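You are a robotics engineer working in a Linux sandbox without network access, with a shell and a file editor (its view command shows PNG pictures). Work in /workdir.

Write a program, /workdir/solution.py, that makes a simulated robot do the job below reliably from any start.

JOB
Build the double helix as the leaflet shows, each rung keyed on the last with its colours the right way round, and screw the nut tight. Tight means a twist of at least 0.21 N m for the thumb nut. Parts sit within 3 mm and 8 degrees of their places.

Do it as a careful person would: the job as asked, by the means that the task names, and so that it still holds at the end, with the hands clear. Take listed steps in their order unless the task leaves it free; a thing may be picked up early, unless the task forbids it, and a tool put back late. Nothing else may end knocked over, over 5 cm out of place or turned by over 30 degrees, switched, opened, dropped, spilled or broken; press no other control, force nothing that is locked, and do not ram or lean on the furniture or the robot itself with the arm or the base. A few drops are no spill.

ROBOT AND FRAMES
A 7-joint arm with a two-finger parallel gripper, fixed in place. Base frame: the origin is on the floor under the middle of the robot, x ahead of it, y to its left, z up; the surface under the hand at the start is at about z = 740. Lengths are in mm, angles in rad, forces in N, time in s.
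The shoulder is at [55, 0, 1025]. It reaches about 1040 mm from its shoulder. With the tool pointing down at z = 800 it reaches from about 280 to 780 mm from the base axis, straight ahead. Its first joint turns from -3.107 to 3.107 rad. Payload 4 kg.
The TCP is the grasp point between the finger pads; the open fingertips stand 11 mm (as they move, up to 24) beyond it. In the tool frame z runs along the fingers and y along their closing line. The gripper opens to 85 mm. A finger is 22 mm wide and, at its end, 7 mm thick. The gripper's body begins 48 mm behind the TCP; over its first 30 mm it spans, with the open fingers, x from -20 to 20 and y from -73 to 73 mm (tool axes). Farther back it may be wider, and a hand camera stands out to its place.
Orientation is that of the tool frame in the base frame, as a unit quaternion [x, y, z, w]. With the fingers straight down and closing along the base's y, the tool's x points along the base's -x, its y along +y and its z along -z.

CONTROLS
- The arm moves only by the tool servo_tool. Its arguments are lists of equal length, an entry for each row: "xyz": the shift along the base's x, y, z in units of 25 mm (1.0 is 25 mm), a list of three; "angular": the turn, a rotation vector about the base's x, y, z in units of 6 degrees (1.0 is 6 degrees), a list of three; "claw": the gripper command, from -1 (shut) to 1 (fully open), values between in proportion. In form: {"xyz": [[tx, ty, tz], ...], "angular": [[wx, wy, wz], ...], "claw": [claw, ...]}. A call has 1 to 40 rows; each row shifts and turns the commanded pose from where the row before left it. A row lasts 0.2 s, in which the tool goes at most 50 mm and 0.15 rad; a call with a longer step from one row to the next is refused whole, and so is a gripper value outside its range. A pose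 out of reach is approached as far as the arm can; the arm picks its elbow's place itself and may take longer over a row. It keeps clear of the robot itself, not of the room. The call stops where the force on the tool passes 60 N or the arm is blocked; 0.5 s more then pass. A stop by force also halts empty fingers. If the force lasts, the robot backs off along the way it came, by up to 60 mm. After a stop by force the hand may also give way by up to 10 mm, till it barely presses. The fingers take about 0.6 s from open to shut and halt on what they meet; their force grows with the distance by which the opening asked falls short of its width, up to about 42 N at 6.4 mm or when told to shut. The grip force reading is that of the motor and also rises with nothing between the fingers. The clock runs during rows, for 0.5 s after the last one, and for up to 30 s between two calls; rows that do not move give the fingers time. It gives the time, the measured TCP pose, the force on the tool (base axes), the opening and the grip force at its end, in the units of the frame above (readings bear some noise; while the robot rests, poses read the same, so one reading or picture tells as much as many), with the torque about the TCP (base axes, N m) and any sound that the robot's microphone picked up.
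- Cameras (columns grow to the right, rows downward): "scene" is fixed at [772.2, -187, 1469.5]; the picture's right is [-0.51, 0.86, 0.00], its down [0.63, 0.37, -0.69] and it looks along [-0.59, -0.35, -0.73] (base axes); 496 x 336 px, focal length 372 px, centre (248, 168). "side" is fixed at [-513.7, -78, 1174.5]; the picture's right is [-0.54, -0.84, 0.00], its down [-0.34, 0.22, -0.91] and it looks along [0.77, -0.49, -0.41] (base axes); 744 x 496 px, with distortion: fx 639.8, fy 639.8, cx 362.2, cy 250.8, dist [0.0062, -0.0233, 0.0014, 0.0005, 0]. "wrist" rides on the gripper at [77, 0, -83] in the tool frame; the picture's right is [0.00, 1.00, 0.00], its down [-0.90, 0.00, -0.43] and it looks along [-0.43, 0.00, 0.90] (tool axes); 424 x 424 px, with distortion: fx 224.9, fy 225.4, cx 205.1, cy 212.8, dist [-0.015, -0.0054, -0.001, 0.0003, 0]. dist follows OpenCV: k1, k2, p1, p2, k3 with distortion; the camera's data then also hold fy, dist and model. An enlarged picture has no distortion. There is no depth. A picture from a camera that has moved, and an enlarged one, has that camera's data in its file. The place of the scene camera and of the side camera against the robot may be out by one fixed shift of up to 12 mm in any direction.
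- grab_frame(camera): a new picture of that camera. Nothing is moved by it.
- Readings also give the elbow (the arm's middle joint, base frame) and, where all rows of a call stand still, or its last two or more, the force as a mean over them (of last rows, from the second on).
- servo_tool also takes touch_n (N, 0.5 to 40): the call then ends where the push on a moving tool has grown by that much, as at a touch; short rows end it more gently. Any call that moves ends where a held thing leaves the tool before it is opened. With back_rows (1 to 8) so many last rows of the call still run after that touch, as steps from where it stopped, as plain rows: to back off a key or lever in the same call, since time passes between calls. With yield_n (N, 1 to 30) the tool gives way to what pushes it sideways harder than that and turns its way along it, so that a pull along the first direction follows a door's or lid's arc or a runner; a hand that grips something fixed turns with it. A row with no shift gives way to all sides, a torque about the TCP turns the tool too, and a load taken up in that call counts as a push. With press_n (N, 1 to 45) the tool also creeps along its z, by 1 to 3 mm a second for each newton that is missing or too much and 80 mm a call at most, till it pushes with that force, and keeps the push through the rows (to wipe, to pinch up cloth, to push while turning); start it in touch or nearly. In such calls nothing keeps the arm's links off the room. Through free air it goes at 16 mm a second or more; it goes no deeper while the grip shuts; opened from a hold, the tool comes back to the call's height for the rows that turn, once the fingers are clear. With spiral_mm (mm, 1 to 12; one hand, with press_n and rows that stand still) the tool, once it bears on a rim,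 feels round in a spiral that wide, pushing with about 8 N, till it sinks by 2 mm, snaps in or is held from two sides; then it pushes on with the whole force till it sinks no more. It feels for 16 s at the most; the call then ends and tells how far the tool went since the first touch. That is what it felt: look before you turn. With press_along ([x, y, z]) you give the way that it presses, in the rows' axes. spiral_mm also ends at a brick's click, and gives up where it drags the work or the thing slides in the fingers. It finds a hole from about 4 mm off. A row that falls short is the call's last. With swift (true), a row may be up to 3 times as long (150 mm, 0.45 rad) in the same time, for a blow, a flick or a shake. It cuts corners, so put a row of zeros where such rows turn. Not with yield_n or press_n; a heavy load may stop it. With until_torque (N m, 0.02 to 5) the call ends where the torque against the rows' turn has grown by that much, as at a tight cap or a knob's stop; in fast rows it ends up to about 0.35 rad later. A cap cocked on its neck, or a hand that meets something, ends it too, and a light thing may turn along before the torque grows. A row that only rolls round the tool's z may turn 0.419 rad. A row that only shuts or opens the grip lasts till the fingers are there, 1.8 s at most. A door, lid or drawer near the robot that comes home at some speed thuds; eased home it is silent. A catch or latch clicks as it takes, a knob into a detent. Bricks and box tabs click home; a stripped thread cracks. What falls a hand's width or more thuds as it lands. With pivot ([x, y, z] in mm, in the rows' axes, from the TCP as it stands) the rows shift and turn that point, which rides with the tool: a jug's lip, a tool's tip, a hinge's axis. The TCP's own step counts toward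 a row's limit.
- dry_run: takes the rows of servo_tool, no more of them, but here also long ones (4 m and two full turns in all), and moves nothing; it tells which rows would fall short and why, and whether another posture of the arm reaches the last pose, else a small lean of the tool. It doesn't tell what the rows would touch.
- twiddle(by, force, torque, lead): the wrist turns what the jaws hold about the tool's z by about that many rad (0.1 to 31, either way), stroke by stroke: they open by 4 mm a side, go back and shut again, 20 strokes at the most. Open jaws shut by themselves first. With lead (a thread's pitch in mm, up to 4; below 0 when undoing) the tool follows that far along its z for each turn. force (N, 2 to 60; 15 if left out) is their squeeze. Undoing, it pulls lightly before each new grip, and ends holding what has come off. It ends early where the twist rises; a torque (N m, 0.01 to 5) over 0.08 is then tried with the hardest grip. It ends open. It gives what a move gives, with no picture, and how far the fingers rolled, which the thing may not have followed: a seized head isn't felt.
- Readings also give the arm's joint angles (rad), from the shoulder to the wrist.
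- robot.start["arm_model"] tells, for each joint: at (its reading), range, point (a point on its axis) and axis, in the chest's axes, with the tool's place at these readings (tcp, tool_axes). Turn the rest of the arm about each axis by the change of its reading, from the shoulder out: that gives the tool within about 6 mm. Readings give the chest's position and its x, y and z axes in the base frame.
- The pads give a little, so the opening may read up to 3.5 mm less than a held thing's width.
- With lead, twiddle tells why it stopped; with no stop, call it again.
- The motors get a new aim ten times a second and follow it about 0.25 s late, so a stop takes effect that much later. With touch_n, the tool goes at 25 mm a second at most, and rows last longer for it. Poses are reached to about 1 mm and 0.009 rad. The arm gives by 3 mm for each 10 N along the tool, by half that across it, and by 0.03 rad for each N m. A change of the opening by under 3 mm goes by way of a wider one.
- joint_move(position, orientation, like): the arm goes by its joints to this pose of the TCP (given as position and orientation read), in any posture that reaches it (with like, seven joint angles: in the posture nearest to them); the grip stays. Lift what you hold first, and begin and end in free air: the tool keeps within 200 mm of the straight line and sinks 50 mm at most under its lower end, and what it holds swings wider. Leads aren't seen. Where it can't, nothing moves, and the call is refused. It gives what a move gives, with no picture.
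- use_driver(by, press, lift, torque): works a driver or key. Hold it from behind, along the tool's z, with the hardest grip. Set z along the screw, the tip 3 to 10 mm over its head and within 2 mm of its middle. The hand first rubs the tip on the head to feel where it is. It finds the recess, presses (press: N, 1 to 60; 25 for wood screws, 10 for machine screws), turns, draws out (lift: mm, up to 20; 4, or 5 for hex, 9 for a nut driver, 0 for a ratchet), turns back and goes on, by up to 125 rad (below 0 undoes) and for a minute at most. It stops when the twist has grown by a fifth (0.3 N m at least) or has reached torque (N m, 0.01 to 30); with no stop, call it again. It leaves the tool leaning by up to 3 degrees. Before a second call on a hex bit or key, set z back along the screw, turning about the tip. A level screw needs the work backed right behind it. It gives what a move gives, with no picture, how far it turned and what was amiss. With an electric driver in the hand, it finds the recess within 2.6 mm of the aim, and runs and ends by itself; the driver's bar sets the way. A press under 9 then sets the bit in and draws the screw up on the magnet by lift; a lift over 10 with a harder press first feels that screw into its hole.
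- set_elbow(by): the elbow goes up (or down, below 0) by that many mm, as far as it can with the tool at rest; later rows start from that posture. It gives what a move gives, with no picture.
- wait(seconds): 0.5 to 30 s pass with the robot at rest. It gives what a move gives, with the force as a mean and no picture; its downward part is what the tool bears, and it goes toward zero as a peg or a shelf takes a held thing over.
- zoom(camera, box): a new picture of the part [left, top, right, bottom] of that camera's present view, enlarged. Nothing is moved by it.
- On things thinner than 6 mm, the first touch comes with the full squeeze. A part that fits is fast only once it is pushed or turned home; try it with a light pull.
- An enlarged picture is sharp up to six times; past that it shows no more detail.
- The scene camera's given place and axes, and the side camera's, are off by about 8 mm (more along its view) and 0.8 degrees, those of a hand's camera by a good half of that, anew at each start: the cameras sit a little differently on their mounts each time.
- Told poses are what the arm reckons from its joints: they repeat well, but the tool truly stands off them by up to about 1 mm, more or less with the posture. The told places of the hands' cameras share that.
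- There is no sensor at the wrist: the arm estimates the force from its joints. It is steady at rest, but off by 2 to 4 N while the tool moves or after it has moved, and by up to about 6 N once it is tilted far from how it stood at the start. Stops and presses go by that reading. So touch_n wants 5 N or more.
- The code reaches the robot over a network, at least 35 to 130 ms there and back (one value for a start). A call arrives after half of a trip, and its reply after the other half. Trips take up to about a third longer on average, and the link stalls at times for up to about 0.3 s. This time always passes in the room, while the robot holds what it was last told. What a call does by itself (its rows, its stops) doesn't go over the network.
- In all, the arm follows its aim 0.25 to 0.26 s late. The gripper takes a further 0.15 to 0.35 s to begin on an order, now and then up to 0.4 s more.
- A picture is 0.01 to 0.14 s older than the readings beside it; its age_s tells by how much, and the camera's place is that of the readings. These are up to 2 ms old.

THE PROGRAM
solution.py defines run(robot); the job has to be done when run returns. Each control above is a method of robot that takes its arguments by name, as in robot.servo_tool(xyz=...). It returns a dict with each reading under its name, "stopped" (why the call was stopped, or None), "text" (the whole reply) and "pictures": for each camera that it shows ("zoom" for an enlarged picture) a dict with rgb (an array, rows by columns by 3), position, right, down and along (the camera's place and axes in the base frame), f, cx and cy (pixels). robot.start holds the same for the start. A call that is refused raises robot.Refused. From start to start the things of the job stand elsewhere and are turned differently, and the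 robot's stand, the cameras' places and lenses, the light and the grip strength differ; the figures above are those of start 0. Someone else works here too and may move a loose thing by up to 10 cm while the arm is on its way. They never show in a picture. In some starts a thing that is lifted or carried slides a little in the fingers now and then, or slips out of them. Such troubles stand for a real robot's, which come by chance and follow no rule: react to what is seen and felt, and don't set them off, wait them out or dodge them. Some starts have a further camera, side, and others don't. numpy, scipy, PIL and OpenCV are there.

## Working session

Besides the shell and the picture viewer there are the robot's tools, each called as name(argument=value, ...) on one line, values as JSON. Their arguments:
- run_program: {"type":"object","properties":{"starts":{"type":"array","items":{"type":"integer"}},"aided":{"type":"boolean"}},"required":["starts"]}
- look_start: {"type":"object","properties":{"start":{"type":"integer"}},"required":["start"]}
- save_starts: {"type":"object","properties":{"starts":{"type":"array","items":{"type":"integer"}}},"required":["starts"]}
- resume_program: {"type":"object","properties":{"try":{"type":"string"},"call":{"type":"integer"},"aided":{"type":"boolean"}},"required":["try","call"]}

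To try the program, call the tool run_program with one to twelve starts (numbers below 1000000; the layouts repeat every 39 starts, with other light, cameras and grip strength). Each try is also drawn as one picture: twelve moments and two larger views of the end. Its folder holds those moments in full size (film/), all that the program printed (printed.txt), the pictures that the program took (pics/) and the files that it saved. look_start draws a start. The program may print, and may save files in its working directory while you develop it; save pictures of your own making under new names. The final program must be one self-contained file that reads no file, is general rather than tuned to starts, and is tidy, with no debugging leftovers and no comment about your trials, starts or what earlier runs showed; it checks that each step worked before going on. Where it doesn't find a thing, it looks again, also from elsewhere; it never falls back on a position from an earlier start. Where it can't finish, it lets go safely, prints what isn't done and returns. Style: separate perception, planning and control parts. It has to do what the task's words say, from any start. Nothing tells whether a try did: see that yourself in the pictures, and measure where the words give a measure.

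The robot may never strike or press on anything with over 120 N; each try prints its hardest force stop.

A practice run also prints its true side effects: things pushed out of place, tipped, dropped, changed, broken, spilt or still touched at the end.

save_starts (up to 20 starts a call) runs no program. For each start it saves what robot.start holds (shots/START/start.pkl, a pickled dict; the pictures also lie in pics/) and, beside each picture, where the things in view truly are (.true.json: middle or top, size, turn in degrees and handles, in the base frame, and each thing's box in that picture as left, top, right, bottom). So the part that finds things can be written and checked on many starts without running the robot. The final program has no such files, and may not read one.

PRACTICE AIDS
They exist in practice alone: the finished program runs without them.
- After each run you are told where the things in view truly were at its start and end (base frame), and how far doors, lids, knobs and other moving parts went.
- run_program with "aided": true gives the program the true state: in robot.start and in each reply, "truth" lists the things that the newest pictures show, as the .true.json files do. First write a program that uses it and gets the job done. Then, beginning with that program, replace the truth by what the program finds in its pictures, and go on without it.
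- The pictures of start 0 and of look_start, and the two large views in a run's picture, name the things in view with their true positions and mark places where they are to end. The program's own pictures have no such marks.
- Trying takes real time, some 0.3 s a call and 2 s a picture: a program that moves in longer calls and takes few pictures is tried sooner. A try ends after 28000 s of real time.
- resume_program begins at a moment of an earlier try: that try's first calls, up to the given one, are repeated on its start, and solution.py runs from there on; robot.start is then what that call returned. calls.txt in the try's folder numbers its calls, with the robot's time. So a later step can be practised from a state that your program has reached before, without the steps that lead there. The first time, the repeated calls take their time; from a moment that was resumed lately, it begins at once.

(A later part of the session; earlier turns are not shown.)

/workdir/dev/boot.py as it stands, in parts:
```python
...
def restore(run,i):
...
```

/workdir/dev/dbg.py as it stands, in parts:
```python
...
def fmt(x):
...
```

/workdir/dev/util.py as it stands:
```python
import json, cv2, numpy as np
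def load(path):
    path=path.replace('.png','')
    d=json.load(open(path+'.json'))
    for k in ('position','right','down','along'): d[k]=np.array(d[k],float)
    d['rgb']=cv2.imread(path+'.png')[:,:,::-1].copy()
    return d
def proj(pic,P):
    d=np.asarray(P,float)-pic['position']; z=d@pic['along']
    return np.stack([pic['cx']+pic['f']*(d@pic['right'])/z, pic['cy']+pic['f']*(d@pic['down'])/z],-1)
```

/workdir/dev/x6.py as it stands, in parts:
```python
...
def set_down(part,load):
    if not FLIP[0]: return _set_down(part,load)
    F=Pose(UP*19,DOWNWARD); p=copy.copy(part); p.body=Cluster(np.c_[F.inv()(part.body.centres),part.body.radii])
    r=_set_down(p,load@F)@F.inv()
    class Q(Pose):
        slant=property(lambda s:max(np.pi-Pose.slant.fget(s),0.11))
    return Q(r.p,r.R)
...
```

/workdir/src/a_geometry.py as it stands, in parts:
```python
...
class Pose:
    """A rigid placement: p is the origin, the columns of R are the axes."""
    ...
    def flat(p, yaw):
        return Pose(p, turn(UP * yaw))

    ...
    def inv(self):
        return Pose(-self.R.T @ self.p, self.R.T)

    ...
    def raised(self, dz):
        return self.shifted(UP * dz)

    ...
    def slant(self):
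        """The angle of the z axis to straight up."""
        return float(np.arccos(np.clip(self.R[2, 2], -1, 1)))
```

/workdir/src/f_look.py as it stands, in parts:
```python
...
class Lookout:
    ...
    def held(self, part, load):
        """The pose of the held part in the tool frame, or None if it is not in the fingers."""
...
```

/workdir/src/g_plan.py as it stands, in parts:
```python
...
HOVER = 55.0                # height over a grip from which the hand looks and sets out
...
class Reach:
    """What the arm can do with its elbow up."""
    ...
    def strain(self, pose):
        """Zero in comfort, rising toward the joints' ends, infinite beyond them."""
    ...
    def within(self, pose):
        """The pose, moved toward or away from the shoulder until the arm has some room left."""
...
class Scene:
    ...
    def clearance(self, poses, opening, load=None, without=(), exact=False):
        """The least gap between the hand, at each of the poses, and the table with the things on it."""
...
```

```bash
cd /workdir && cat src/e_fallen.py src/f_calib.py src/f_look.py src/h_control.py
```

```text
# --------------------------------------------------------------------------
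# Perception: parts that have fallen and lie any way up
# --------------------------------------------------------------------------

ANYHOW = (8, 8, 8, 0.4, 0.15, 0.15)             # slack of a part that may lie at any slant


def crossings(views, spots, table):
    """The points in space at which spots seen in two views, each given by a point on its line of sight, agree."""
    points = []
    for (first, these), (second, those) in itertools.combinations(zip(views, spots), 2):
        a, b = first.pose.p, second.pose.p
        for u, v in itertools.product(unit(np.reshape(these, (-1, 3)) - a), unit(np.reshape(those, (-1, 3)) - b)):
            s, t = np.linalg.lstsq(np.stack([u, -v], 1), b - a, rcond=None)[0]
            point, miss = (a + s * u + b + t * v) / 2, np.linalg.norm(a + s * u - b - t * v)
            if miss < 7 and 0 < point[2] - table < 130 and all(np.linalg.norm(point - p) > 5 for p in points):
                points.append(point)
    return points


def find_fallen_rungs(views, table, centre, radius):
    """(colour, pose, confidence) of the rungs around a place. The arms give the line, the purple balls the roll."""
    charts, palettes = [TableMap(view, table + 16, centre, radius) for view in views], list(map(Palette, views))
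    arms = {name: crossings(views, [chart.arms(name) for chart in charts], table) for name in PARTNER}

    def purple(pose):
        return np.mean([palette.purple_share(pose) for palette in palettes])

    found = []
    for colour in ("red", "green"):
        for a, b in itertools.product(arms[colour], arms[PARTNER[colour]]):
            middle, x = (a + b) / 2 - UP * 4, unit(a - b)
            if 46 < np.linalg.norm(a - b) < 74 and all(np.linalg.norm(p(UP * 10) - middle) > 8 for _, p, _ in found):
                y = unit(np.cross(UP, x))
                level = Pose(middle, np.stack([x, y, np.cross(x, y)], 1)) @ Pose(-UP * WHITE_BALL[2])
                guesses = sorted((level @ rolled(roll) for roll in np.arange(0, 2 * np.pi, 0.3)), key=purple)[:-5:-1]
                pose, q = best_fit(views, FALLEN_RUNG, guesses, (5, 4, 3, 2, 1.2, 0.8), ANYHOW)
                if q > SURE and purple(pose) > 0.2:
                    found.append((colour, pose, q))
    return found


def dark_spots(chart):
    """Places that may be the nut, however it lies: a small thing, dark in part, on bare table."""
    dark = (chart.value < 0.62) & (chart.saturation < 0.4)
    bare = (chart.value > 0.66) & (chart.value < 1.3) & (chart.saturation < 0.2)
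    (knob, seen), (around, seen_around) = chart.ring_mean(dark, 0, 17), chart.ring_mean(bare, 28, 38)
    return chart.peaks(knob * around * (around > 0.6) * (seen > 0.9) * (seen_around > 0.6), 0.2, 30)


def bores(chart):
    """Places that may be the nut's bore: a black hole in something dark."""
    (hole, seen), rim, knob = (chart.ring_mean(chart.value, *ring) for ring in ((0, 3), (6, 11), (12, 15)))
    return chart.peaks((1 - hole / (rim[0] + 0.01)) * (seen > 0.9) * (knob[0] < 0.75), 0.35, 12)


def find_fallen_nut(views, table, centre, radius):
    """(kind, pose, confidence) of the nut if it lies around a place: upright, upside down or on its side."""
    charts, best = [TableMap(view, table + 16, centre, radius) for view in views], (None, 0.0)
    flat = [Pose.flat((0, 0, 0), yaw) @ Pose(R=axes) for axes in (np.eye(3), DOWNWARD) for yaw in (0, 0.17, 0.35)]
    on_side = [Pose.flat((0, 0, 0), yaw) @ Pose.step((0, 0, 0, 0, np.pi / 2, 0)) @ Pose.flat((0, 0, 0), np.pi / 12)
               for yaw in np.radians(np.arange(0, 360, 24))]
    for finder, depth, lies in ((bores, 9.5, flat), (dark_spots, 3, flat + on_side)):
        for p in crossings(views, [finder(chart)[:4] for chart in charts], table):
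            guesses = [lie.shifted(p - UP * depth) @ Pose(-UP * 10) for lie in lies]
            pose, q = best_fit(views, FALLEN_NUT, guesses, (5, 4, 3, 2, 1.2, 0.8), (8, 8, 8, 0.15, 0.15, 0.15), 0.9)
            if q > best[1] and np.linalg.norm(pose(UP * 10) - p) < 16 and pose(UP * 10)[2] > table + 6:
                best = (pose, q)
    return [("nut", *best)] if best[1] > 0.6 else []
# --------------------------------------------------------------------------
# Perception: where the wrist camera really sits
# --------------------------------------------------------------------------

def calibrate(sightings, stand):
    """Solve for the camera's offset on its mount and the stand's pose.

    `sightings` pairs the views from one place with the stand's pose as fitted to them alone.
    Returns the mount, the stand and, for each place, how far (mm) its views still disagree.
    """
    places = [[m for m in (Match(view, STAND, pose, 0.5) for view in views) if len(m.points)]
              for views, pose in sightings]

    def placed(x):
        return Pose.step(x), Pose.flat(stand.p + x[6:9], stand.yaw + x[9])

    def misses(x):
        mount, model = placed(x)
        return [np.concatenate([m.errors(model, m.view.told @ mount) / m.scale for m in place]) for place in places]

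    stiffness = 1 / np.array([5, 5, 5, 0.01, 0.01, 0.01, 50, 50, 0.6, 1]) ** 2
    offset = np.r_[np.zeros(8), stand.p[2] - TABLE_Z, 0]
    x = robust_solve(lambda x: (np.concatenate(misses(x)), 0.7), [0.01] * 3 + [1e-4] * 3 + [0.01] * 3 + [1e-4],
                     4.0, (stiffness, offset), rounds=8)
    return (*placed(x), [float(np.percentile(np.abs(m), 80)) for m in misses(x)])
# --------------------------------------------------------------------------
# Perception: keeping track of the parts
# --------------------------------------------------------------------------

FINE = (2, 1, 0.6, 0.4)
FREE = (10, 10, 10, 0.05, 0.05, 0.05)
UPRIGHT = (10, 10, 2, 0.003, 0.003, 0.1)
IN_FINGERS = (10, 3, 10, 0.05, 0.2, 0.05)
SLIDES = sorted(itertools.product(np.arange(-6, 7) * 0.12, np.arange(-4, 5) * 4, np.arange(-3, 4) * 4),
                key=lambda slide: np.linalg.norm(np.multiply(slide, (12, 1, 1))))
RUNG_SPAN = np.array([(-50, 0, 10), (50, 0, 10)], float)


def overlap(a, b):
    """Whether two sightings claim the same piece of table."""
    spots = [t.pose(np.multiply(t.spine, 0.7)) for t in (a, b)]
    return np.linalg.norm(spots[0][:, None] - spots[1], axis=2).min() < 19


def distinct(sightings, least=SURE):
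    """The things among (thing, confidence) pairs, the surer one winning where two overlap."""
    things = []
    for thing, q in sorted(sightings, key=lambda s: -s[1]):
        if q > least and not any(overlap(thing, other) for other in things):
            things.append(thing)
    return things


class Lookout:
    """Measures parts in pictures taken from where the hand is, and notes them in the scene."""

    def __init__(self, eyes, scene):
        self.eyes, self.scene = eyes, scene

    def screens(self):
        scene, screens = self.scene, []
        if scene.stand is not None:
            screens += [(STAND, scene.stand)] + helix_screens(scene.stand, scene.levels)
        if scene.leaflet is not None:
            screens.append(([LEAFLET_BODY], scene.leaflet))
        return screens

    def rungs(self, view, centre, radius):
        """(rung, confidence) of the pairs of arms in a view, taken as rungs that lie upright."""
        found = find_rungs(view.behind(self.screens()), self.scene.table, centre, radius)
        return [(Thing(kind, Pose.flat(pose.p, pose.yaw)), q) for kind, pose, q in found]

    def stands(self, view, centre, radius):
        return find_stand(view, self.scene.table, centre, radius, self.scene.levels)

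    def leaflet(self, views):
        """Note where the leaflet stands, from the first view that shows it well."""
        scene = self.scene
        searches = [(scene.stand.p, 450)] if scene.leaflet is None else [(scene.leaflet.p, 32), (scene.stand.p, 450)]
        for (centre, radius), view in itertools.product(searches, views):
            pose, q = find_leaflet(view, scene.table, centre, radius)
            trace("leaflet", q, pose)
            if q > 0.75:
                scene.leaflet = Pose.flat((*pose.p[:2], scene.table), pose.yaw)
                return True
        return False

    def take_stock(self, views):
        """Note all rungs that the views show. Returns the places at which a fallen part may lie."""
        scene = self.scene
        seen = [sighting for view in views for sighting in self.rungs(view, view.pose.p, 400)]
        sure = distinct(seen)
        scene.things = sure + [t for t in scene.things if t.kind == "nut"]
        trace("stock", len(views), scene.stand, [(t.kind, t.pose) for t in scene.things])
        places = [thing.middle for thing in distinct(seen, 0) if thing not in sure]
        if len(scene.things) == len(sure):
            for view in views:
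                places += dark_spots(TableMap(view.behind(self.screens()), scene.table + 12, view.pose.p, 400))[:3]
        return places

    def from_all_round(self, views, place):
        """The parts around a place, however they lie, from close-ups taken from different sides."""
        table, things = self.scene.table, []
        found = find_fallen_rungs(views, table, place, 130)
        if not any(t.kind == "nut" and np.linalg.norm(t.middle - place) > 60 for t in self.scene.things):
            found += find_fallen_nut(views, table, place, 130)
        for kind, pose, q in found:
            trace("all round", kind, q, pose, np.degrees(pose.slant))
            flat = pose.slant < 0.1 and abs(pose.p[2] - table) < 3
            things.append(Thing(kind, Pose.flat(pose.p, pose.yaw) if flat else pose, fallen=not flat))
        return things

    def nut(self, view, centre, radius):
        """The nut, if a close-up bears out one of the dark spots in the view."""
        spots = find_nuts(view.behind(self.screens()), self.scene.table, centre, radius)
        for pose, q in sorted(spots, key=lambda f: -f[1])[:2]:
            thing = Thing("nut", pose)
            if q > SURE and self.measure(thing):
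                return thing
        return None

    def neighbours(self, centre):
        """Bring the rungs around a place up to date."""
        view = self.eyes.frame()
        fallen = [t for t in self.scene.things if t.fallen]
        seen = [t for t in distinct(self.rungs(view, centre, 230)) if not any(overlap(t, other) for other in fallen)]
        for old in list(self.scene.things):
            new = next((t for t in seen if overlap(t, old)), None)
            if new is not None and new.kind in old.ends:
                old.pose = new.by_arm(old.kind)
                seen.remove(new)
            elif new is not None:
                self.scene.things.remove(old)
        self.scene.things += seen

    def measure(self, thing):
        """Measure a thing on the table in a close-up. Tells whether it is there and lies as it was thought to."""
        nut = thing.kind == "nut"
        view = self.eyes.close_up(thing.pose(UP * 10 if nut else RUNG_SPAN), 30 if nut else 22, self.screens())
        if thing.fallen:
            thing.pose, q = fit([view], thing.model, thing.pose, (3,) + FINE, (2, 2, 2, 0.03, 0.03, 0.03))
            trace("measure fallen", thing.kind, q, thing.pose)
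            return q > SURE - 0.05
        guesses = [thing.pose @ Pose.flat(r * heading(a), 0.17 * nut * k)
                   for k, (r, a) in enumerate([(0, 0)] + [(r, a * np.pi / 3) for r in (5, 10) for a in range(6)])]
        pose, q = best_fit([view], thing.model, guesses, (4, 3) + FINE, UPRIGHT[:5] + (0.3,), 0.8)
        trace("measure", thing.kind, q, thing.pose.inv() @ pose, Palette(view).purple_share(pose))
        if q < (0.68 if nut else 0.6) or abs(pose.p[2] - self.scene.table) > (3 if self.eyes.calibrated else 9):
            return False
        thing.pose, palette = Pose.flat(pose.p, pose.yaw), Palette(view)
        return nut or (palette.arm_colour(pose) == thing.kind and palette.purple_share(pose) > 0.3)

    def held(self, part, load):
        """The pose of the held part in the tool frame, or None if it is not in the fingers."""
        tool, shapes = self.eyes.hand.pose, part.model
        start = tool @ load
        if part.kind == "nut":
            view = self.eyes.close_up(start(UP * 10), 26)
        else:
            view = self.eyes.close_up(start([(0, 0, 17), WHITE_BALL, PURPLE_BALL]), 12)
        pose, q = fit([view], shapes, start, FINE, IN_FINGERS)
        if q < 0.65:
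            view = self.eyes.close_up(tool(UP * 20), 65)
            slid = [tool @ Pose.step((x, 0, z + 18, 0, pitch, 0)) @ Pose(-UP * 18) @ load for pitch, x, z in SLIDES]
            if part.kind != "nut":
                palette = Palette(view)
                slid.sort(key=lambda guess: -palette.agreement(guess, part.kind))
            pose, q = max((pose, q), best_fit([view], shapes, slid[:40], (4, 3) + FINE, IN_FINGERS), key=lambda f: f[1])
        trace("held", q, tool.inv() @ pose)
        return tool.inv() @ pose if q > SURE - 0.05 else None

    def stand(self, screens=()):
        """Measure the stand from its base and its tip. Returns the views and the pose, or None."""
        scene, eyes = self.scene, self.eyes
        pose = scene.stand
        loose = (10, 10, 10, 0.01, 0.01, 0.1)
        for again in (False, True):
            if again or not eyes.calibrated:
                found = self.stands(eyes.frame(screens=screens), scene.stand.p, 220)
                pose = max(found, key=lambda f: f[1], default=(pose,))[0]
            hidden = [*screens, *helix_screens(pose, scene.levels)]
            base = eyes.close_up(pose(UP * 10), 82, hidden)
            pose, q = fit([base], STAND_BASE, pose, (4, 3, 2, 1), UPRIGHT if eyes.calibrated else loose)
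            if q > SURE:
                views = [base, eyes.close_up(pose(UP * (ROD_TOP - 14)), 22, hidden)]
                pose, q = fit(views, STAND, pose, (4, 3) + FINE, UPRIGHT if eyes.calibrated else FREE)
                tip = fit(views[1:], STAND, pose, FINE[-1:], np.full(6, 1e-3))[1]
                trace("stand", q, tip, pose)
                if min(q, tip) > SURE - 0.1:
                    scene.stand = Pose.flat(pose(UP * ROD_TOP) - UP * ROD_TOP, pose.yaw)
                    self.follow_top_rung(screens)
                    return views, pose
        return None

    def follow_top_rung(self, screens):
        """The rungs hide the label, so the topmost one has to tell if the stand has been turned."""
        scene = self.scene
        if scene.levels:
            top = scene.stand @ seat(scene.levels - 1)
            view = self.eyes.close_up(top(RUNG_SPAN), 20, [*screens, (STAND, scene.stand)])
            pose, q = fit([view], RUNG, top, (4, 3) + FINE, (1, 1, 1, 0.01, 0.01, 0.2))
            trace("top rung", q, top.inv() @ pose)
            if q > SURE and abs(wrap(pose.yaw - top.yaw)) > 0.03:
                scene.stand = Pose.flat(scene.stand.p, scene.stand.yaw + pose.yaw - top.yaw)

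    def on_rod(self, place):
        """The rung at or just over a place on the stand, or None."""
        view = self.eyes.close_up(place(RUNG_SPAN), 24, [(STAND, self.scene.stand)])
        turns = sorted(np.radians(np.arange(-84, 91, 6)), key=abs)
        guesses = [place] + [place @ Pose.flat(UP * KEY_HEIGHT, yaw) for yaw in turns]
        pose, q = best_fit([view], RUNG, guesses, (3,) + FINE, (3, 3, 5, 0.05, 0.05, 0.1), 0.6)
        trace("on rod", q, place.inv() @ pose)
        colour = Palette(view).arm_colour(pose)
        return Thing(colour, pose) if q > SURE - 0.05 and colour else None

    def nut_on_rod(self):
        """The pose of the nut on the thread, or None."""
        stand = self.scene.stand
        view = self.eyes.close_up(stand(UP * (NUT_SEAT + 14)), 32)
        guesses = [Pose.flat(stand(UP * (NUT_SEAT + z)), yaw) for z in (3, 0, 7) for yaw in (0, 0.17, -0.17)]
        pose, q = best_fit([view], NUT, guesses, (3,) + FINE, (1, 1, 10, 0.03, 0.03, 0.3), 0.9)
        trace("nut on rod", q, stand.inv() @ pose)
        return pose if q > 0.68 else None
# --------------------------------------------------------------------------
# Control: the hand and the cameras
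# --------------------------------------------------------------------------

class Hand:
    """Moves the tool. `aim` follows the commanded pose and `pose` the measured one."""

    def __init__(self, robot):
        self.robot, self.claw = robot, 1.0
        self.take(robot.start, anchor=True)

    def take(self, reply, anchor=False):
        self.reply = reply
        self.pose = Pose(reply["position"], Rotation.from_quat(reply["orientation"]).as_matrix())
        self.opening, self.roll = reply["opening"], reply["joint angles"][6]
        if anchor:
            self.aim = self.pose

    def follow(self, poses, step=40.0, **options):
        """Go through the poses, in rows of at most `step` mm. Tells whether the last one was reached."""
        rows, last = [], self.aim
        for pose in poses:
            shift, spin = pose.p - last.p, rotvec(pose.R @ last.R.T)
            count = int(max(np.linalg.norm(shift) / step, np.linalg.norm(spin) / 0.14)) + 1
            rows += [(shift / count, spin / count)] * count
            last = pose
        for i in range(0, len(rows), 40):
            shifts, spins = (np.array(column) for column in zip(*rows[i:i + 40]))
            for shift, spin in zip(shifts, spins):
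                self.aim = Pose(self.aim.p + shift, turn(spin) @ self.aim.R)
            self.take(self.robot.servo_tool(xyz=(shifts / 25).tolist(), angular=(spins / np.radians(6)).tolist(),
                                            claw=[self.claw] * len(shifts), **options))
            if self.reply["stopped"] or "out of reach" in self.reply["text"] or self.pose.gap(self.aim)[0] > 6:
                self.aim = self.pose
                return False
        return True

    def go(self, pose, step=25.0):
        return self.follow([pose], step)

    def steer(self, pose, step=10.0):
        """A move through free air; part of what the tool misses by is made up in the next move."""
        reached = self.go(pose, step)
        self.aim = Pose(self.aim.p + 0.6 * (self.pose.p - self.aim.p),
                        turn(0.4 * rotvec(self.pose.R @ self.aim.R.T)) @ self.aim.R)
        return reached

    def feel(self, pose, step, force):
        """A straight move that ends at a touch. Tells whether it got through without one."""
        start = self.aim
        if self.follow([pose], step, touch_n=force):
            return True
        if "row's line" in (self.reply["stopped"] or ""):
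            way = pose.p - start.p
            share = (self.pose.p - start.p) @ way / max(way @ way, 1e-9)
            spin = np.clip(share, 0, 1) * rotvec(pose.R @ start.R.T)
            self.aim = Pose(start.p + share * way, turn(spin) @ start.R)
        return False

    def settle(self):
        self.take(self.robot.wait(seconds=0.6))

    def open_to(self, opening):
        self.claw = float(np.clip(opening / 42.5 - 1, -1, 1))
        still = [[0.0, 0.0, 0.0]] * 2
        self.take(self.robot.servo_tool(xyz=still, angular=still, claw=[self.claw] * 2))

    def shut(self):
        self.open_to(0)

    def twiddle(self, by, torque):
        """Turn the nut; the fingers end open. Tells whether the twist rose to that torque."""
        self.take(self.robot.twiddle(by=by, force=15, torque=torque, lead=np.sign(by) * THREAD_PITCH), anchor=True)
        self.claw = min(self.opening / 42.5 - 1, 1.0)
        return "torque asked for" in (self.reply["stopped"] or "")


class Eyes:
    """Takes pictures; those of the wrist camera come with the calibrated mount and the fingers' outline."""

    def __init__(self, robot, hand):
        self.robot, self.hand = robot, hand
        self.mount, self.calibrated = Pose(), False
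        self.first = View(robot.start["pictures"]["wrist"])
        self.camera = hand.pose.inv() @ self.first.told

    def wrist_view(self, picture, screens):
        fingers = finger_screens(self.hand.opening, 1.0 if self.calibrated else 9.0)
        return View(picture, self.mount, [(fingers, self.hand.pose), *screens])

    def frame(self, camera="wrist", screens=()):
        picture = self.robot.grab_frame(camera=camera)["pictures"][camera]
        return self.wrist_view(picture, screens) if camera == "wrist" else View(picture)

    def close_up(self, points, margin, screens=()):
        """An enlarged picture of the wrist camera around the points, with `margin` mm to spare."""
        local = (self.hand.pose @ self.camera @ self.mount).inv()(np.atleast_2d(points))
        uv, spare = self.first.pixels(local), margin * self.first.f / np.maximum(local[:, 2:], 30)
        low, high = (uv - spare).min(0), (uv + spare).max(0)
        size = np.array(self.first.rgb.shape[1::-1])
        side = np.clip((high - low).max(), size.max() / 6, size.min())
        corner = np.clip((low + high - side) / 2, 0, size - side)
        box = np.clip([*corner, *(corner + side)], 0, size.max()).round(1).tolist()
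        return self.wrist_view(self.robot.zoom(camera="wrist", box=box)["pictures"]["zoom"], screens)
```

```bash
cd /workdir && cat dev/x6.py dev/dbg.py dev/boot.py dev/state.py dev/sum.sh dev/ed.py; tail -30 runs/025*/printed.txt | cut -c1-260
```

```text
_set_down=set_down; FLIP=[False]
def set_down(part,load):
    if not FLIP[0]: return _set_down(part,load)
    F=Pose(UP*19,DOWNWARD); p=copy.copy(part); p.body=Cluster(np.c_[F.inv()(part.body.centres),part.body.radii])
    r=_set_down(p,load@F)@F.inv()
    class Q(Pose):
        slant=property(lambda s:max(np.pi-Pose.slant.fget(s),0.11))
    return Q(r.p,r.R)
def run(robot):
    b=resumed(robot); hand=b.hand; sc=b.scene
    for k in range(6):
        try:
            b.survey()
            T=robot.grab_frame(camera='wrist')['truth']; T=T['things'] if isinstance(T,dict) else T
            NPIC[0]+=1
            print('TRUTH',[t for t in T if 'thumb' in t['name']])
            nut=[t for t in sc.things if t.kind=='nut'][0]
            print('NUT',nut.middle,np.degrees(nut.pose.slant))
            FLIP[0]=nut.pose.slant<2.5 and (k==0 or FLIP[0])
            if not FLIP[0] and not nut.fallen: break
            nut.fallen=True
            b.take(nut,'nut'); b.put_down()
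        except Setback as e:
            print('Setback',e); b.free_hand()
np.set_printoptions(suppress=True,precision=2,linewidth=200)
def fmt(x):
    if isinstance(x,Pose):
        r=np.degrees(rotvec(turn(-UP*x.yaw)@x.R))
        if abs(r[0])>90: r=np.degrees(rotvec(turn(-UP*x.yaw)@x.R@DOWNWARD))
        return '<%.1f %.1f %.1f|%.1f %.1f %.1f>'%(*x.p,r[0],r[1],np.degrees(x.yaw))
    if isinstance(x,Hand):
        o=x.reply
        extra=[l for l in o['text'].split('\n') if l.split(':')[0] not in ('time','position','orientation','force','mean force','ft_torque','opening','gripper_force','joint angles','elbow','chest position','chest axes',"joints allow a turn about the tool's z of") and not l.startswith('stopped')]
        return 't%.0f %s e%s F%s o%.1f j%s %s %s'%(o['time'],fmt(x.pose),(x.pose.p-x.aim.p).round(1),o['force'],o['opening'],np.round(o['joint angles'],1),(o['stopped'] or '')[:120],extra or '')
    if isinstance(x,(float,np.floating)): return '%.2f'%x
    if isinstance(x,(list,tuple)): return '['+' '.join(fmt(y) for y in x)+']'
    return str(x)
def trace(*a): print(*[fmt(x) for x in a],flush=True)
_take=Hand.take
def _take2(self,reply,anchor=False):
    _take(self,reply,anchor)
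    t=reply.get('text','')
    if 'heard' in t or (reply.get('stopped') and "row's line" not in reply['stopped']): trace('!!',self)
Hand.take=_take2
_follow=Hand.follow
def _follow2(self,poses,step=40.0,**o):
    ok=_follow(self,poses,step,**o)
    if not ok and not o: trace('?? short',self,poses[-1],self.reply['stopped'])
    return ok
Hand.follow=_follow2
import pickle
SNAPS=[]; NPIC=[0]
def enc(x):
    if isinstance(x,Pose): return ('P',x.p,x.R)
    if isinstance(x,Thing): return ('T',x.kind,enc(x.pose),x.fallen)
    for n in ('RUNG','NUT','STAND'):
        if x is globals()[n]: return ('S',n)
    if isinstance(x,View): return ('V',x.index,enc(x.mount),enc(x.screens[0][1]) if x.screens else None,x.opening)
    if isinstance(x,(list,tuple)): return ('L',[enc(y) for y in x])
    return ('X',x)
def snap_scene(scene,eyes):
    h=eyes.hand
    return dict(table=scene.table,stand=enc(scene.stand),levels=scene.levels,leaflet=enc(scene.leaflet),things=enc(scene.things),
      spread=None if scene.spread is None else scene.spread.points,ground=None if scene.ground is None else scene.ground.points,
      mount=enc(eyes.mount),cal=eyes.calibrated,pose=enc(h.pose),aim=enc(h.aim),roll=h.roll,opening=h.opening,pic=NPIC[0])
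def _wrap(name):
    f=getattr(Lookout,name)
    def g(self,*a):
        if RECORD:
            SNAPS.append(dict(name=name,args=enc(a),**snap_scene(self.scene,self.eyes)))
            print('#%d %s'%(len(SNAPS)-1,name),end=' ')
            pickle.dump(SNAPS,open('snaps.pkl','wb'))
        return f(self,*a)
    setattr(Lookout,name,g)
RECORD=__name__=='<run_path>'
for _n in [n for n in vars(Lookout) if not n.startswith('_') and n not in ('screens','rungs','take_stock','stands','follow_top_rung','leaflet')]: _wrap(_n)
def _count(name):
    f=getattr(Eyes,name)
    def g(self,*a,**k):
        v=f(self,*a,**k); v.index=NPIC[0]; v.opening=self.hand.opening; NPIC[0]+=1
        return v
    setattr(Eyes,name,g)
_count('frame'); _count('close_up')
import sys,glob,json,pickle,time
sys.path.insert(0,'/workdir/dev')
from util import load
for _f in sorted(glob.glob('/workdir/src/*.py')): exec(compile(open(_f).read(),_f,'exec'))
exec(open('/workdir/dev/dbg.py').read())
def draw(view,S,pose,k=1,im=None,col=(0,0,255)):
    if im is None: im=cv2.resize(view.rgb[:,:,::-1].astype(np.uint8),None,fx=k,fy=k,interpolation=cv2.INTER_CUBIC)
    P,_=visible_outline(S,pose.inv()(view.pose.p)); P=pose(P); P=P[view.shows(P)]
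    for u in view.project(P): cv2.circle(im,tuple(np.round((u+.5)*k*8-4).astype(int)),9,col,-1,cv2.LINE_AA,3)
    return im
def truth(i):
    T={}
    for f in glob.glob(f'/workdir/shots/{i}/pics/*.true.json'):
        for t in json.load(open(f))['things']: T[(t['name'],tuple(t['centre']))]=t
    return list(T.values())
def pics_of(run):
    return [f for f in sorted(glob.glob(f'/workdir/runs/{run}*/pics/*.png'),key=lambda f:int(f.split('/')[-1].split('_')[0])) if '/000_' not in f]
class Replay:
    """fake robot that hands out the recorded pictures from an index on"""
    def __init__(s,run,k):
        s.files=pics_of(run); s.k=k; s.used=[]
        st=int(glob.glob(f'/workdir/runs/{run}*')[0].split('start')[-1])
        s.start=pickle.load(open('/workdir/shots/0/start.pkl','rb'))
        s.first=load(glob.glob(f'/workdir/runs/{run}*/pics/000_wrist.png')[0])
    def next(s,key):
        f=s.files[s.k]; s.k+=1; s.used.append(f)
        assert (key=='zoom')==('zoom' in f),(key,f)
        return {'pictures':{key:load(f)}}
    def grab_frame(s,camera): return s.next(camera)
    def zoom(s,camera,box): return s.next('zoom')
def restore(run,i):
    sn=pickle.load(open(glob.glob(f'/workdir/runs/{run}*/snaps.pkl')[0],'rb'))[i]
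    rob=Replay(run,sn['pic']); hand=Hand(rob); eyes=Eyes(rob,hand); eyes.first=View(rob.first); scene=Scene()
    def dec(x):
        k=x[0]
        if k=='P': return Pose(x[1],x[2])
        if k=='T': return Thing(x[1],dec(x[2]),*x[3:])
        if k=='S': return globals()[x[1]]
        if k=='L': return [dec(y) for y in x[1]]
        if k=='V': return View(load(rob.files[x[1]]),dec(x[2]),[(finger_screens(x[4],1 if sn['cal'] else 9),dec(x[3]))] if x[3] else [])
        return x[1]
    for k in ('stand','leaflet','things'): setattr(scene,k,dec(sn[k]))
    scene.table,scene.levels=sn['table'],sn['levels']
    for k in ('spread','ground'): setattr(scene,k,None if sn[k] is None else ConvexHull(sn[k]))
    eyes.mount,eyes.calibrated=dec(sn['mount']),sn['cal']
    hand.pose,hand.aim,hand.roll,hand.opening=dec(sn['pose']),dec(sn['aim']),sn['roll'],sn['opening']
    look=Lookout(eyes,scene); args=dec(sn['args'])
    return look,sn['name'],args

import base64
SN=pickle.loads(base64.b64decode(b'gASV4Q0AAAAAAAB9lCiMBG5hbWWUjApuZWlnaGJvdXJzlIwEYXJnc5SMAUyUXZSMAViUjBZudW1weS5fY29yZS5tdWx0aWFycmF5lIwMX3JlY29uc3RydWN0lJOUjAVudW1weZSMB25kYXJyYXmUk5RLAIWUQwFilIeUUpQoSwFLA4WUaAqMBWR0eXBllJOUjAJmOJSJiIeUUpQoSwOMATyUTk5OSv////9K/////0sAdJRiiUMY0aDgtnSOdED58P7xeg9ZwHrelN7kHIdAlHSUYoaUYYaUjAV0YWJsZZRoB4wGc2NhbGFylJOUaBOMAmY4lImIh5RSlChLA2gXTk5OSv////9K/////0sAdJRiQwiTbLQ3Nh2HQJSGlFKUjAVzdGFuZJSMAVCUaAloDEsAhZRoDoeUUpQoSwFLA4WUaBaJQxi5s6+cXoh7QB5CVtwLQHHAk2y0NzYdh0CUdJRiaAloDEsAhZRoDoeUUpQoSwFLA0sDhpRoFolDSPOONSsc1t2/ushzjFJP7D8AAAAAAAAAALrIc4xST+y/8441KxzW3b8AAAAAAAAAAAAAAAAAAAAAAAAAAAAAAAAAAAAAAADwP5R0lGKHlIwGbGV2ZWxzlEsAjAdsZWFmbGV0lGgoaAloDEsAhZRoDoeUUpQoSwFLA4WUaBaJQxi8G2Zl8GaAQJ+ZAhA0EXvAk2y0NzYdh0CUdJRiaAloDEsAhZRoDoeUUpQoSwFLA0sDhpRoFolDSGJLPAQJ++m/06zqtoeu4j8AAAAAAAAAANOs6raHruK/Yks8BAn76b8AAAAAAAAAAAAAAAAAAAAAAAAAAAAAAAAAAAAAAADwP5R0lGKHlIwGdGhpbmdzlGgEXZQojAFUlIwFZ3JlZW6UaChoCWgMSwCFlGgOh5RSlChLAUsDhZRoFolDGA2ct/lOQoBAUcFuSebZTUDwZUSepRyHQJR0lGJoCWgMSwCFlGgOh5RSlChLAUsDSwOGlGgWiUNIb2DkKTts4r+LVQr4NSrqvwAAAAAAAAAAi1UK+DUq6j9vYOQpO2zivwAAAAAAAAAAAAAAAAAAAAAAAAAAAAAAAAAAAAAAAPA/lHSUYoeUh5RoR4wDcmVklGgoaAloDEsAhZRoDoeUUpQoSwFLA4WUaBaJQxiko+edxUJzQB0RA0Oe033Aaw3Vkvcch0CUdJRiaAloDEsAhZRoDoeUUpQoSwFLA0sDhpRoFolDSLUK/B6tbuo/B/LNTXYJ4j8AAAAAAAAAAAfyzU12CeK/tQr8Hq1u6j8AAAAAAAAAAAAAAAAAAAAAAAAAAAAAAAAAAAAAAADwP5R0lGKHlIeUaEdoV2goaAloDEsAhZRoDoeUUpQoSwFLA4WUaBaJQxj9pcGKw6WBQB9wsHj3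/2rAMRAtl+Ach0CUdJRiaAloDEsAhZRoDoeUUpQoSwFLA0sDhpRoFolDSIcjMbbqvuW/4rSRrtl5578AAAAAAAAAAOK0ka7Zeec/hyMxtuq+5b8AAAAAAAAAAAAAAAAAAAAAAAAAAAAAAAAAAAAAAADwP5R0lGKHlIeUaEdoV2goaAloDEsAhZRoDoeUUpQoSwFLA4WUaBaJQxiuNPfHOyuEQBwAa87ZtmPAOLKLk90ch0CUdJRiaAloDEsAhZRoDoeUUpQoSwFLA0sDhpRoFolDSLc1mbjVouc/2d0kkFeS5T8AAAAAAAAAANndJJBXkuW/tzWZuNWi5z8AAAAAAAAAAAAAAAAAAAAAAAAAAAAAAAAAAAAAAADwP5R0lGKHlIeUaEdoV2goaBBoCWgMSwCFlGgOh5RSlChLAUsDSwOGlGgWiUNI2d6U/GNr1T9pNs5mlSfuPwAAAAAAAAAAaTbOZpUn7r/Z3pT8Y2vVPwAAAAAAAAAAAAAAAAAAAAAAAAAAAAAAAAAAAAAAAPA/lHSUYoeUh5RoR2hIaChoCWgMSwCFlGgOh5RSlChLAUsDhZRoFolDGDMrouENFG1ApHg9ig3wa8B5A05b1RyHQJR0lGJoCWgMSwCFlGgOh5RSlChLAUsDSwOGlGgWiUNI5L0eWGbE6D+LGJiYT0PkPwAAAAAAAAAAixiYmE9D5L/kvR5YZsToPwAAAAAAAAAAAAAAAAAAAAAAAAAAAAAAAAAAAAAAAPA/lHSUYoeUh5RoR2hIaChoCWgMSwCFlGgOh5RSlChLAUsDhZRoFolDGAlS7mVNQHpA4eZk611oSMAv7nwT3ByHQJR0lGJoCWgMSwCFlGgOh5RSlChLAUsDSwOGlGgWiUNIDp36f0RX6T/wG973a4rjPwAAAAAAAAAA8Bve92uK478Onfp/RFfpPwAAAAAAAAAAAAAAAAAAAAAAAAAAAAAAAAAAAAAAAPA/lHSUYoeUh5RoR2hIaChoCWgMSwCFlGgOh5RSlChLAUsDhZRoFolDGMgmfV/D+F1Axx2xE2n7dsCcFOqYuhyHQJR0lGJoCWgMSwCFlGgOh5RSlChLAUsDSwOGlGgWiUNIqGm97LGY7L+Tz+Kq5rjcvwAAAAAAAAAAk8/iqua43D+oab3ssZjsvwAAAAAAAAAAAAAAAAAAAAAAAAAAAAAAAAAAAAAAAPA/lHSUYoeUh5RoR2hIaChoCWgMSwCFlGgOh5RSlChLAUsDhZRoFolDGD+v66ltuWZAjaicalDhccDvcaJ2CR2HQJR0lGJoCWgMSwCFlGgOh5RSlChLAUsDSwOGlGgWiUNIt8wvf8gJ6r9iQB8G9JnivwAAAAAAAAAAYkAfBvSZ4j+3zC9/yAnqvwAAAAAAAAAAAAAAAAAAAAAAAAAAAAAAAAAAAAAAAPA/lHSUYoeUh5RoR2hXaChoCWgMSwCFlGgOh5RSlChLAUsDhZRoFolDGEBkfy32X3VAj1Gr3uF+d8BXiRa67RyHQJR0lGJoCWgMSwCFlGgOh5RSlChLAUsDSwOGlGgWiUNImvla31i95j8ThYlFv4PmPwAAAAAAAAAAE4WJRb+D5r+a+VrfWL3mPwAAAAAAAAAAAAAAAAAAAAAAAAAAAAAAAAAAAAAAAPA/lHSUYoeUh5RoR4wDbnV0lGgoaAloDEsAhZRoDoeUUpQoSwFLA4WUaBaJQxhjeFdoI3mEQG9zaM8W9AnA3ZLe6I8sh0CUdJRiaAloDEsAhZRoDoeUUpQoSwFLA0sDhpRoFolDSP3uPTWSce8/Ags6AMbDx78AAAAAAAAAAAILOgDGw8c//e49NZJx7z8AAAAAAAAAAAAAAAAAAAAAAAAAAAAAAAAAAAAAAADwP5R0lGKHlIeUZYaUjAZzcHJlYWSUaAloDEsAhZRoDoeUUpQoSwFLEUsChpRoFolCEAEAAKXiPFeWQoBA91ytIPu5TkClHMtjbWNzQKCbrvjYzn3AkdUqQyWugUApcHL4I99qwDBPeX8TNoRATZc6B+OMY8BRELgdTZp0QAWGRCUA5FjAEHCgpxg2bUC/ncIZeuJrwDWwz3vrR15AJxsvSBn7dsDd/Mg8gEZ6QFCEPNTRzUfAYgtpx+JydUC9Ndri/nV3wLwV/o+C3mZAyzv1DSjfccBjeFdoI3mEQG9zaM8W9AnA3SxQ16GSeUBHkJF5dg91wEZWKhNxxH1ACugbAIoAdcBvJwDJEPx/QC5PGW3lcHHAn6s+DqIvfkCKyTONY01rwPqzArF2BnpASPsymd07asAkLiOF3lN3QH2FRm1ZVHDAlHSUYowGZ3JvdW5klGgJaAxLAIWUaA6HlFKUKEsBSwtLAoaUaBaJQ7AAAAAAAABOQFg5tMh2vr8/LnIp4Y1vh0Bw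cxfhT+N3wIdu2Vwuj3lAnPqRmj2bg8A1sM9760deQCcbL0gZ+3bApRzLY21jc0Cgm6742M59wEZWKhNxxH1ACugbAIoAdcAwT3l/EzaEQE2XOgfjjGPAY3hXaCN5hEBvc2jPFvQJwKXiPFeWQoBA91ytIPu5TkBRELgdTZp0QAWGRCUA5FjAvBX+j4LeZkDLO/UNKN9xwJR0lGKMBW1vdW50lGgoaAloDEsAhZRoDoeUUpQoSwFLA4WUaBaJQxikqu/6Qs74P1KuIo4LCwvA/VxGAjQ++j+UdJRiaAloDEsAhZRoDoeUUpQoSwFLA0sDhpRoFolDSGKr11z5/+8/LlNdRueKZL8PAQHMdroqv4zhQ13wjWQ//Y0IY7//7z89d7d1R3d+P6u0PmxnSCg/KxLJfMp3fr/thNzxxf/vP5R0lGKHlIwDY2FslIiMBHBvc2WUaChoCWgMSwCFlGgOh5RSlChLAUsDhZRoFolDGM3MzMzMPHVAAAAAAACAYMCamZmZmbmJQJR0lGJoCWgMSwCFlGgOh5RSlChLAUsDSwOGlGgWiUNIaPyD1SPL0z+3VVDLYjPuvxL9d57J5r2/aWzHZnhj7L/25vVkESjVvyRfc/wXnNQ/cMmAhQvs1b/gqQ11vX1wP0ikDxpdEO6/lHSUYoeUjANhaW2UaChoCWgMSwCFlGgOh5RSlChLAUsDhZRoFolDGIlzpp9aP3VAKHBFreVrYMAB50QNtrqJQJR0lGJoCWgMSwCFlGgOh5RSlChLAUsDSwOGlGgWiUNIVeXen7Mg1D9pNs5mlSfuv9kjsFm4Tb2/9oqLJglW7L/Z3pT8Y2vVv8+J6pSBoNQ/9QuKdKjj1b8AAAAAAAAAABwtUkL2Ee6/lHSUYoeUjARyb2xslEe/187ZFocrAowHb3BlbmluZ5RHQD5mZmZmZmaMA3BpY5RLFHUu'))
def dec(x):
    k=x[0]
    if k=='P': return Pose(x[1],x[2])
    if k=='T': return Thing(x[1],dec(x[2]),*x[3:])
    if k=='L': return [dec(y) for y in x[1]]
    return x[1]
def resumed(robot):
    if 'wrist' not in robot.start.get('pictures',{}): robot.start.setdefault('pictures',{}).update(robot.grab_frame(camera='wrist')['pictures'])
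    w=robot.wait(seconds=0.5)
    for k in w:
        if k!='pictures': robot.start.setdefault(k,w[k])
    if 'arm_model' not in robot.start: robot.start['arm_model']={'at': [-1.61932, 0.36373, 0.00716, 1.55544, -0.00314, 1.22225, -1.5146], 'range': [[-3.05433, 3.05433], [-2.19911, 2.19911], [-3.05433, 3.05433], [0.03491, 2.53073], [-3.05433, 3.05433], [-2.04204, 2.04204], [-3.05433, 3.05433]], 'point': [[60.0, 0.0, -128.4], [54.6, 0.3, 0.0], [44.6, -74.2, 196.6], [47.4, -149.3, 393.2], [42.7, -345.3, 322.0], [37.3, -444.7, 285.8], [37.6, -444.7, 118.4]], 'axis': [[0.0, 0.0, 1.0], [0.9988, -0.0486, 0.0], [0.0173, 0.3554, -0.9346], [0.9985, -0.0552, -0.0025], [0.0527, 0.9384, 0.3415], [0.9984, -0.0563, 0.0005], [-0.0005, 0.0002, 1.0]], 'slides': [False, False, False, False, False, False, False], 'tcp': [37.6, -444.7, -23.7], 'tool_axes': [[-1.0, 0.0001, -0.0005], [0.0001, 1.0, -0.0002], [0.0005, -0.0002, -1.0]]}
    b=Builder(robot); sc=b.scene
    for k in ('stand','leaflet','things'): setattr(sc,k,dec(SN[k]))
    sc.table,sc.levels=SN['table'],SN['levels']
    for k in ('spread','ground'): setattr(sc,k,None if SN[k] is None else ConvexHull(SN[k]))
    b.eyes.mount,b.eyes.calibrated=dec(SN['mount']),SN['cal']
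    b.hand.claw=-1 if robot.start['gripper_force']>10 else min(b.hand.opening/42.5-1,1)
    b.middle=bearing(sc.stand.p-b.reach.shoulder)
    return b
#!/bin/bash
# usage: sum.sh run-prefix : the notable lines of each try
for f in /workdir/runs/$1*/printed.txt; do echo "== $f"; grep -n "Setback\|!!\|??\|^put\|^mount\|Done\|Not done\|Error\|shift stand" $f | grep -v "torque asked for" | cut -c1-${2:-200}; done
def sub(f,a,b):
    f='/workdir/src/'+f; s=open(f).read(); assert s.count(a)==1,(f,s.count(a),a); open(f,'w').write(s.replace(a,b))
def between(f,a,b,new):
    f='/workdir/src/'+f; s=open(f).read(); assert s.count(a)==1,(f,s.count(a),a); i=s.index(a); j=s.index(b,i+len(a)) if b else len(s); open(f,'w').write(s[:i]+new+s[j:])
NUT [ 543.21 -114.57  753.97] 90.38875004784764
travel True t263 <543.3 -78.2 818.7|-8.8 29.0 70.8> e[ 0.1 -0.  -0.1] F[-0.9, 0.2, -0.6] o45.3 j[ 0.1  0.8 -0.2  1.7  0.8  1.   0.6]   [495.39 0.92 0.62 0.63]
#19 neighbours #20 measure measure fallen nut 0.78 <545.7 -105.8 754.1|79.2 51.5 -13.9>
shut t268 <542.2 -106.6 772.2|-9.6 29.6 70.9> e[-0.5  0.4  0.7] F[-1.7, -0.6, 0.7] o30.8 j[ 0.   0.9 -0.1  1.7  0.9  0.9  0.5]  
#21 held held 0.99 <11.6 0.2 14.7|-5.8 -60.0 9.3>
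Setback there is no room to lay the nut down
Traceback (most recent call last):
  File "solution.py", line 2243, in run
    b.take(nut,'nut'); b.put_down()
                       ~~~~~~~~~~^^
  File "solution.py", line 1858, in put_down
    raise Setback(f"there is no room to lay the {part.name} down")
<run_path>.Setback: there is no room to lay the nut down

During handling of the above exception, another exception occurred:

Traceback (most recent call last):
  File "solution.py", line 2245, in run
    print('Setback',e); b.free_hand()
                        ~~~~~~~~~~~^^
  File "solution.py", line 1885, in free_hand
    self.put_down()
    ~~~~~~~~~~~~~^^
  File "solution.py", line 1858, in put_down
    raise Setback(f"there is no room to lay the {part.name} down")
<run_path>.Setback: there is no room to lay the nut down
```

```bash
cd /workdir/dev && cat > t11.py <<'EOF'
from boot import *
look,name,args=restore('025',21)
sc=look.scene; part,load=args
load=look.held(part,load)
reach=Reach(pickle.load(open('/workdir/shots/5/start.pkl','rb')))
print(fmt(load), np.degrees(load.slant))
exec(open('x6.py').read().split('def run')[0])
for fl in (False,True):
    FLIP[0]=fl
    rest=set_down(part,load)
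    g=rest@load.inv()
    print('rest',fmt(rest),np.degrees(Pose.slant.fget(rest)),'tool',fmt(g),np.degrees(g.tilt), g.R[:,2])
    for r in (400,450,500,550,600):
        row=[]
        for yaw in np.arange(0,2*np.pi,np.pi/6):
            spot=Pose.flat((r+60,-100,sc.table),yaw)
            G=spot@g
            row.append((round(reach.strain(G),1), round(float(sc.clearance([G,reach.within(G.raised(HOVER))],part.opening,without=(part,'table')).min()))))
        print(r,row)
EOF
python t11.py
```

```text
Traceback (most recent call last):
  File "/workdir/dev/t11.py", line 2, in <module>
    look,name,args=restore('025',21)
                   ~~~~~~~^^^^^^^^^^
  File "/workdir/dev/boot.py", line 33, in restore
    rob=Replay(run,sn['pic']); hand=Hand(rob); eyes=Eyes(rob,hand); eyes.first=View(rob.first); scene=Scene()
  File "/workdir/dev/boot.py", line 24, in __init__
    s.first=load(glob.glob(f'/workdir/runs/{run}*/pics/000_wrist.png')[0])
                 ~~~~~~~~~~~~~~~~~~~~~~~~~~~~~~~~~~~~~~~~~~~~~~~~~~~~~^^^
IndexError: list index out of range
```

```bash
cd /workdir/dev && ls ../runs/025*/pics | grep png | head -8; ls ../runs/025*/pics | grep png | wc -l;  ls ../runs/025*/pics | grep png | tail -4; cat t10.py | head -30
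```

```text
048_wrist.png
051_scene.png
056_wrist.png
060_wrist.png
061_zoom.png
064_wrist.png
068_wrist.png
069_scene.png
39
168_wrist.png
173_wrist.png
174_zoom.png
180_zoom.png
from boot import *
look,name,args=restore('020_start5',8); sc=look.scene
out=pickle.load(open('/workdir/runs/024_start5/odd.pkl','rb')); fs=pics_of('024')
def dec(x):
    if x[0]=='P': return Pose(x[1],x[2])
    if x[0]=='V': return View(load(fs[x[1]+2]),dec(x[2]),[(finger_screens(x[4],1),dec(x[3]))])
sc.things=[]
for k in range(0,21,3):
    p=np.array(out[k][0]['centre']); t0=time.process_time(); f=find_fallen_nut([dec(o[2]).behind(look.screens()) for o in out[k:k+3]],sc.table,p,130); trace(p,f,time.process_time()-t0)
for o in out[-4:]:
    v=dec(o[2]); print(np.round(dark_spots(TableMap(v.behind(look.screens()),752,v.pose.p,400))).tolist())
```

```bash
cd /workdir/dev && sed -i "s#s.first=load(glob.glob(f'/workdir/runs/{run}\*/pics/000_wrist.png')\[0\])#s.first=load((glob.glob(f'/workdir/runs/{run}*/pics/000_wrist.png') or [f for f in s.files if 'wrist' in f])[0])#" boot.py && sed -i 's/^load=look.held(part,load)/look.eyes.robot.k=len(look.eyes.robot.files)-1; load=look.held(part,load)/' t11.py && python t11.py
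```

```text
held 0.99 <11.6 0.2 14.7|-5.8 -60.0 9.3>
<11.6 0.2 14.7|-5.8 -60.0 9.3> 60.29440109319579
rest <-9.0 2.3 12.2|11.7 67.8 -0.0> 68.72884722308076 tool <-13.1 2.9 30.4|-0.0 51.0 167.5> 51.000000000000036 [ 0.76 -0.17 -0.63]
400 [(inf, -21), (inf, -21), (0.4, -10), (0.0, -23), (0.0, -11), (0.0, -21), (0.2, -21), (0.0, -15), (0.0, -15), (0.0, -8), (0.9, -1), (inf, -10)]
450 [(inf, -3), (inf, -10), (0.5, -9), (0.0, -17), (0.0, -21), (1.0, 3), (inf, -21), (1.0, 13), (0.0, 9), (0.0, -21), (0.6, -1), (inf, -19)]
500 [(inf, -21), (inf, 6), (0.5, -13), (0.0, -9), (0.0, -21), (inf, -21), (inf, -12), (inf, -36), (0.0, -13), (0.0, -17), (0.3, -21), (inf, 11)]
550 [(inf, -21), (inf, -15), (0.5, -53), (0.0, -21), (0.9, -1), (inf, -11), (inf, -61), (inf, -85), (inf, -43), (0.0, -38), (0.1, -21), (inf, -1)]
600 [(inf, -7), (inf, -3), (0.3, -21), (0.0, -8), (inf, -7), (inf, -26), (inf, -109), (inf, -133), (inf, -91), (0.0, -60), (0.0, -1), (inf, -4)]
rest <0.0 0.0 22.8|0.0 0.0 0.0> 180.0 tool <-18.4 -1.3 20.0|-3.0 -60.2 7.5> 60.29440109319579 [ 0.87  0.06 -0.5 ]
400 [(inf, -19), (inf, -16), (0.1, -4), (0.0, -15), (0.2, -12), (inf, -5), (inf, -15), (0.0, -18), (0.0, -18), (0.1, -31), (inf, -12), (inf, -19)]
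450 [(inf, -15), (inf, -11), (0.0, -31), (0.0, -5), (inf, -12), (inf, -12), (inf, -16), (inf, -3), (0.0, -34), (0.0, -25), (inf, -11), (inf, -12)]
500 [(inf, -7), (inf, -8), (0.0, -17), (0.0, -14), (inf, -10), (inf, -12), (inf, -65), (inf, -52), (0.0, -56), (0.0, -20), (inf, 5), (inf, -12)]
550 [(inf, -15), (inf, -18), (0.0, -18), (0.0, -14), (inf, -16), (inf, -53), (inf, -114), (inf, -100), (0.2, -77), (0.0, -42), (inf, -10), (inf, -5)]
600 [(inf, -14), (inf, -35), (0.0, -16), (inf, -16), (inf, -16), (inf, -102), (inf, -162), (inf, -149), (inf, -99), (0.0, -63), (inf, -2), (inf, -14)]
```

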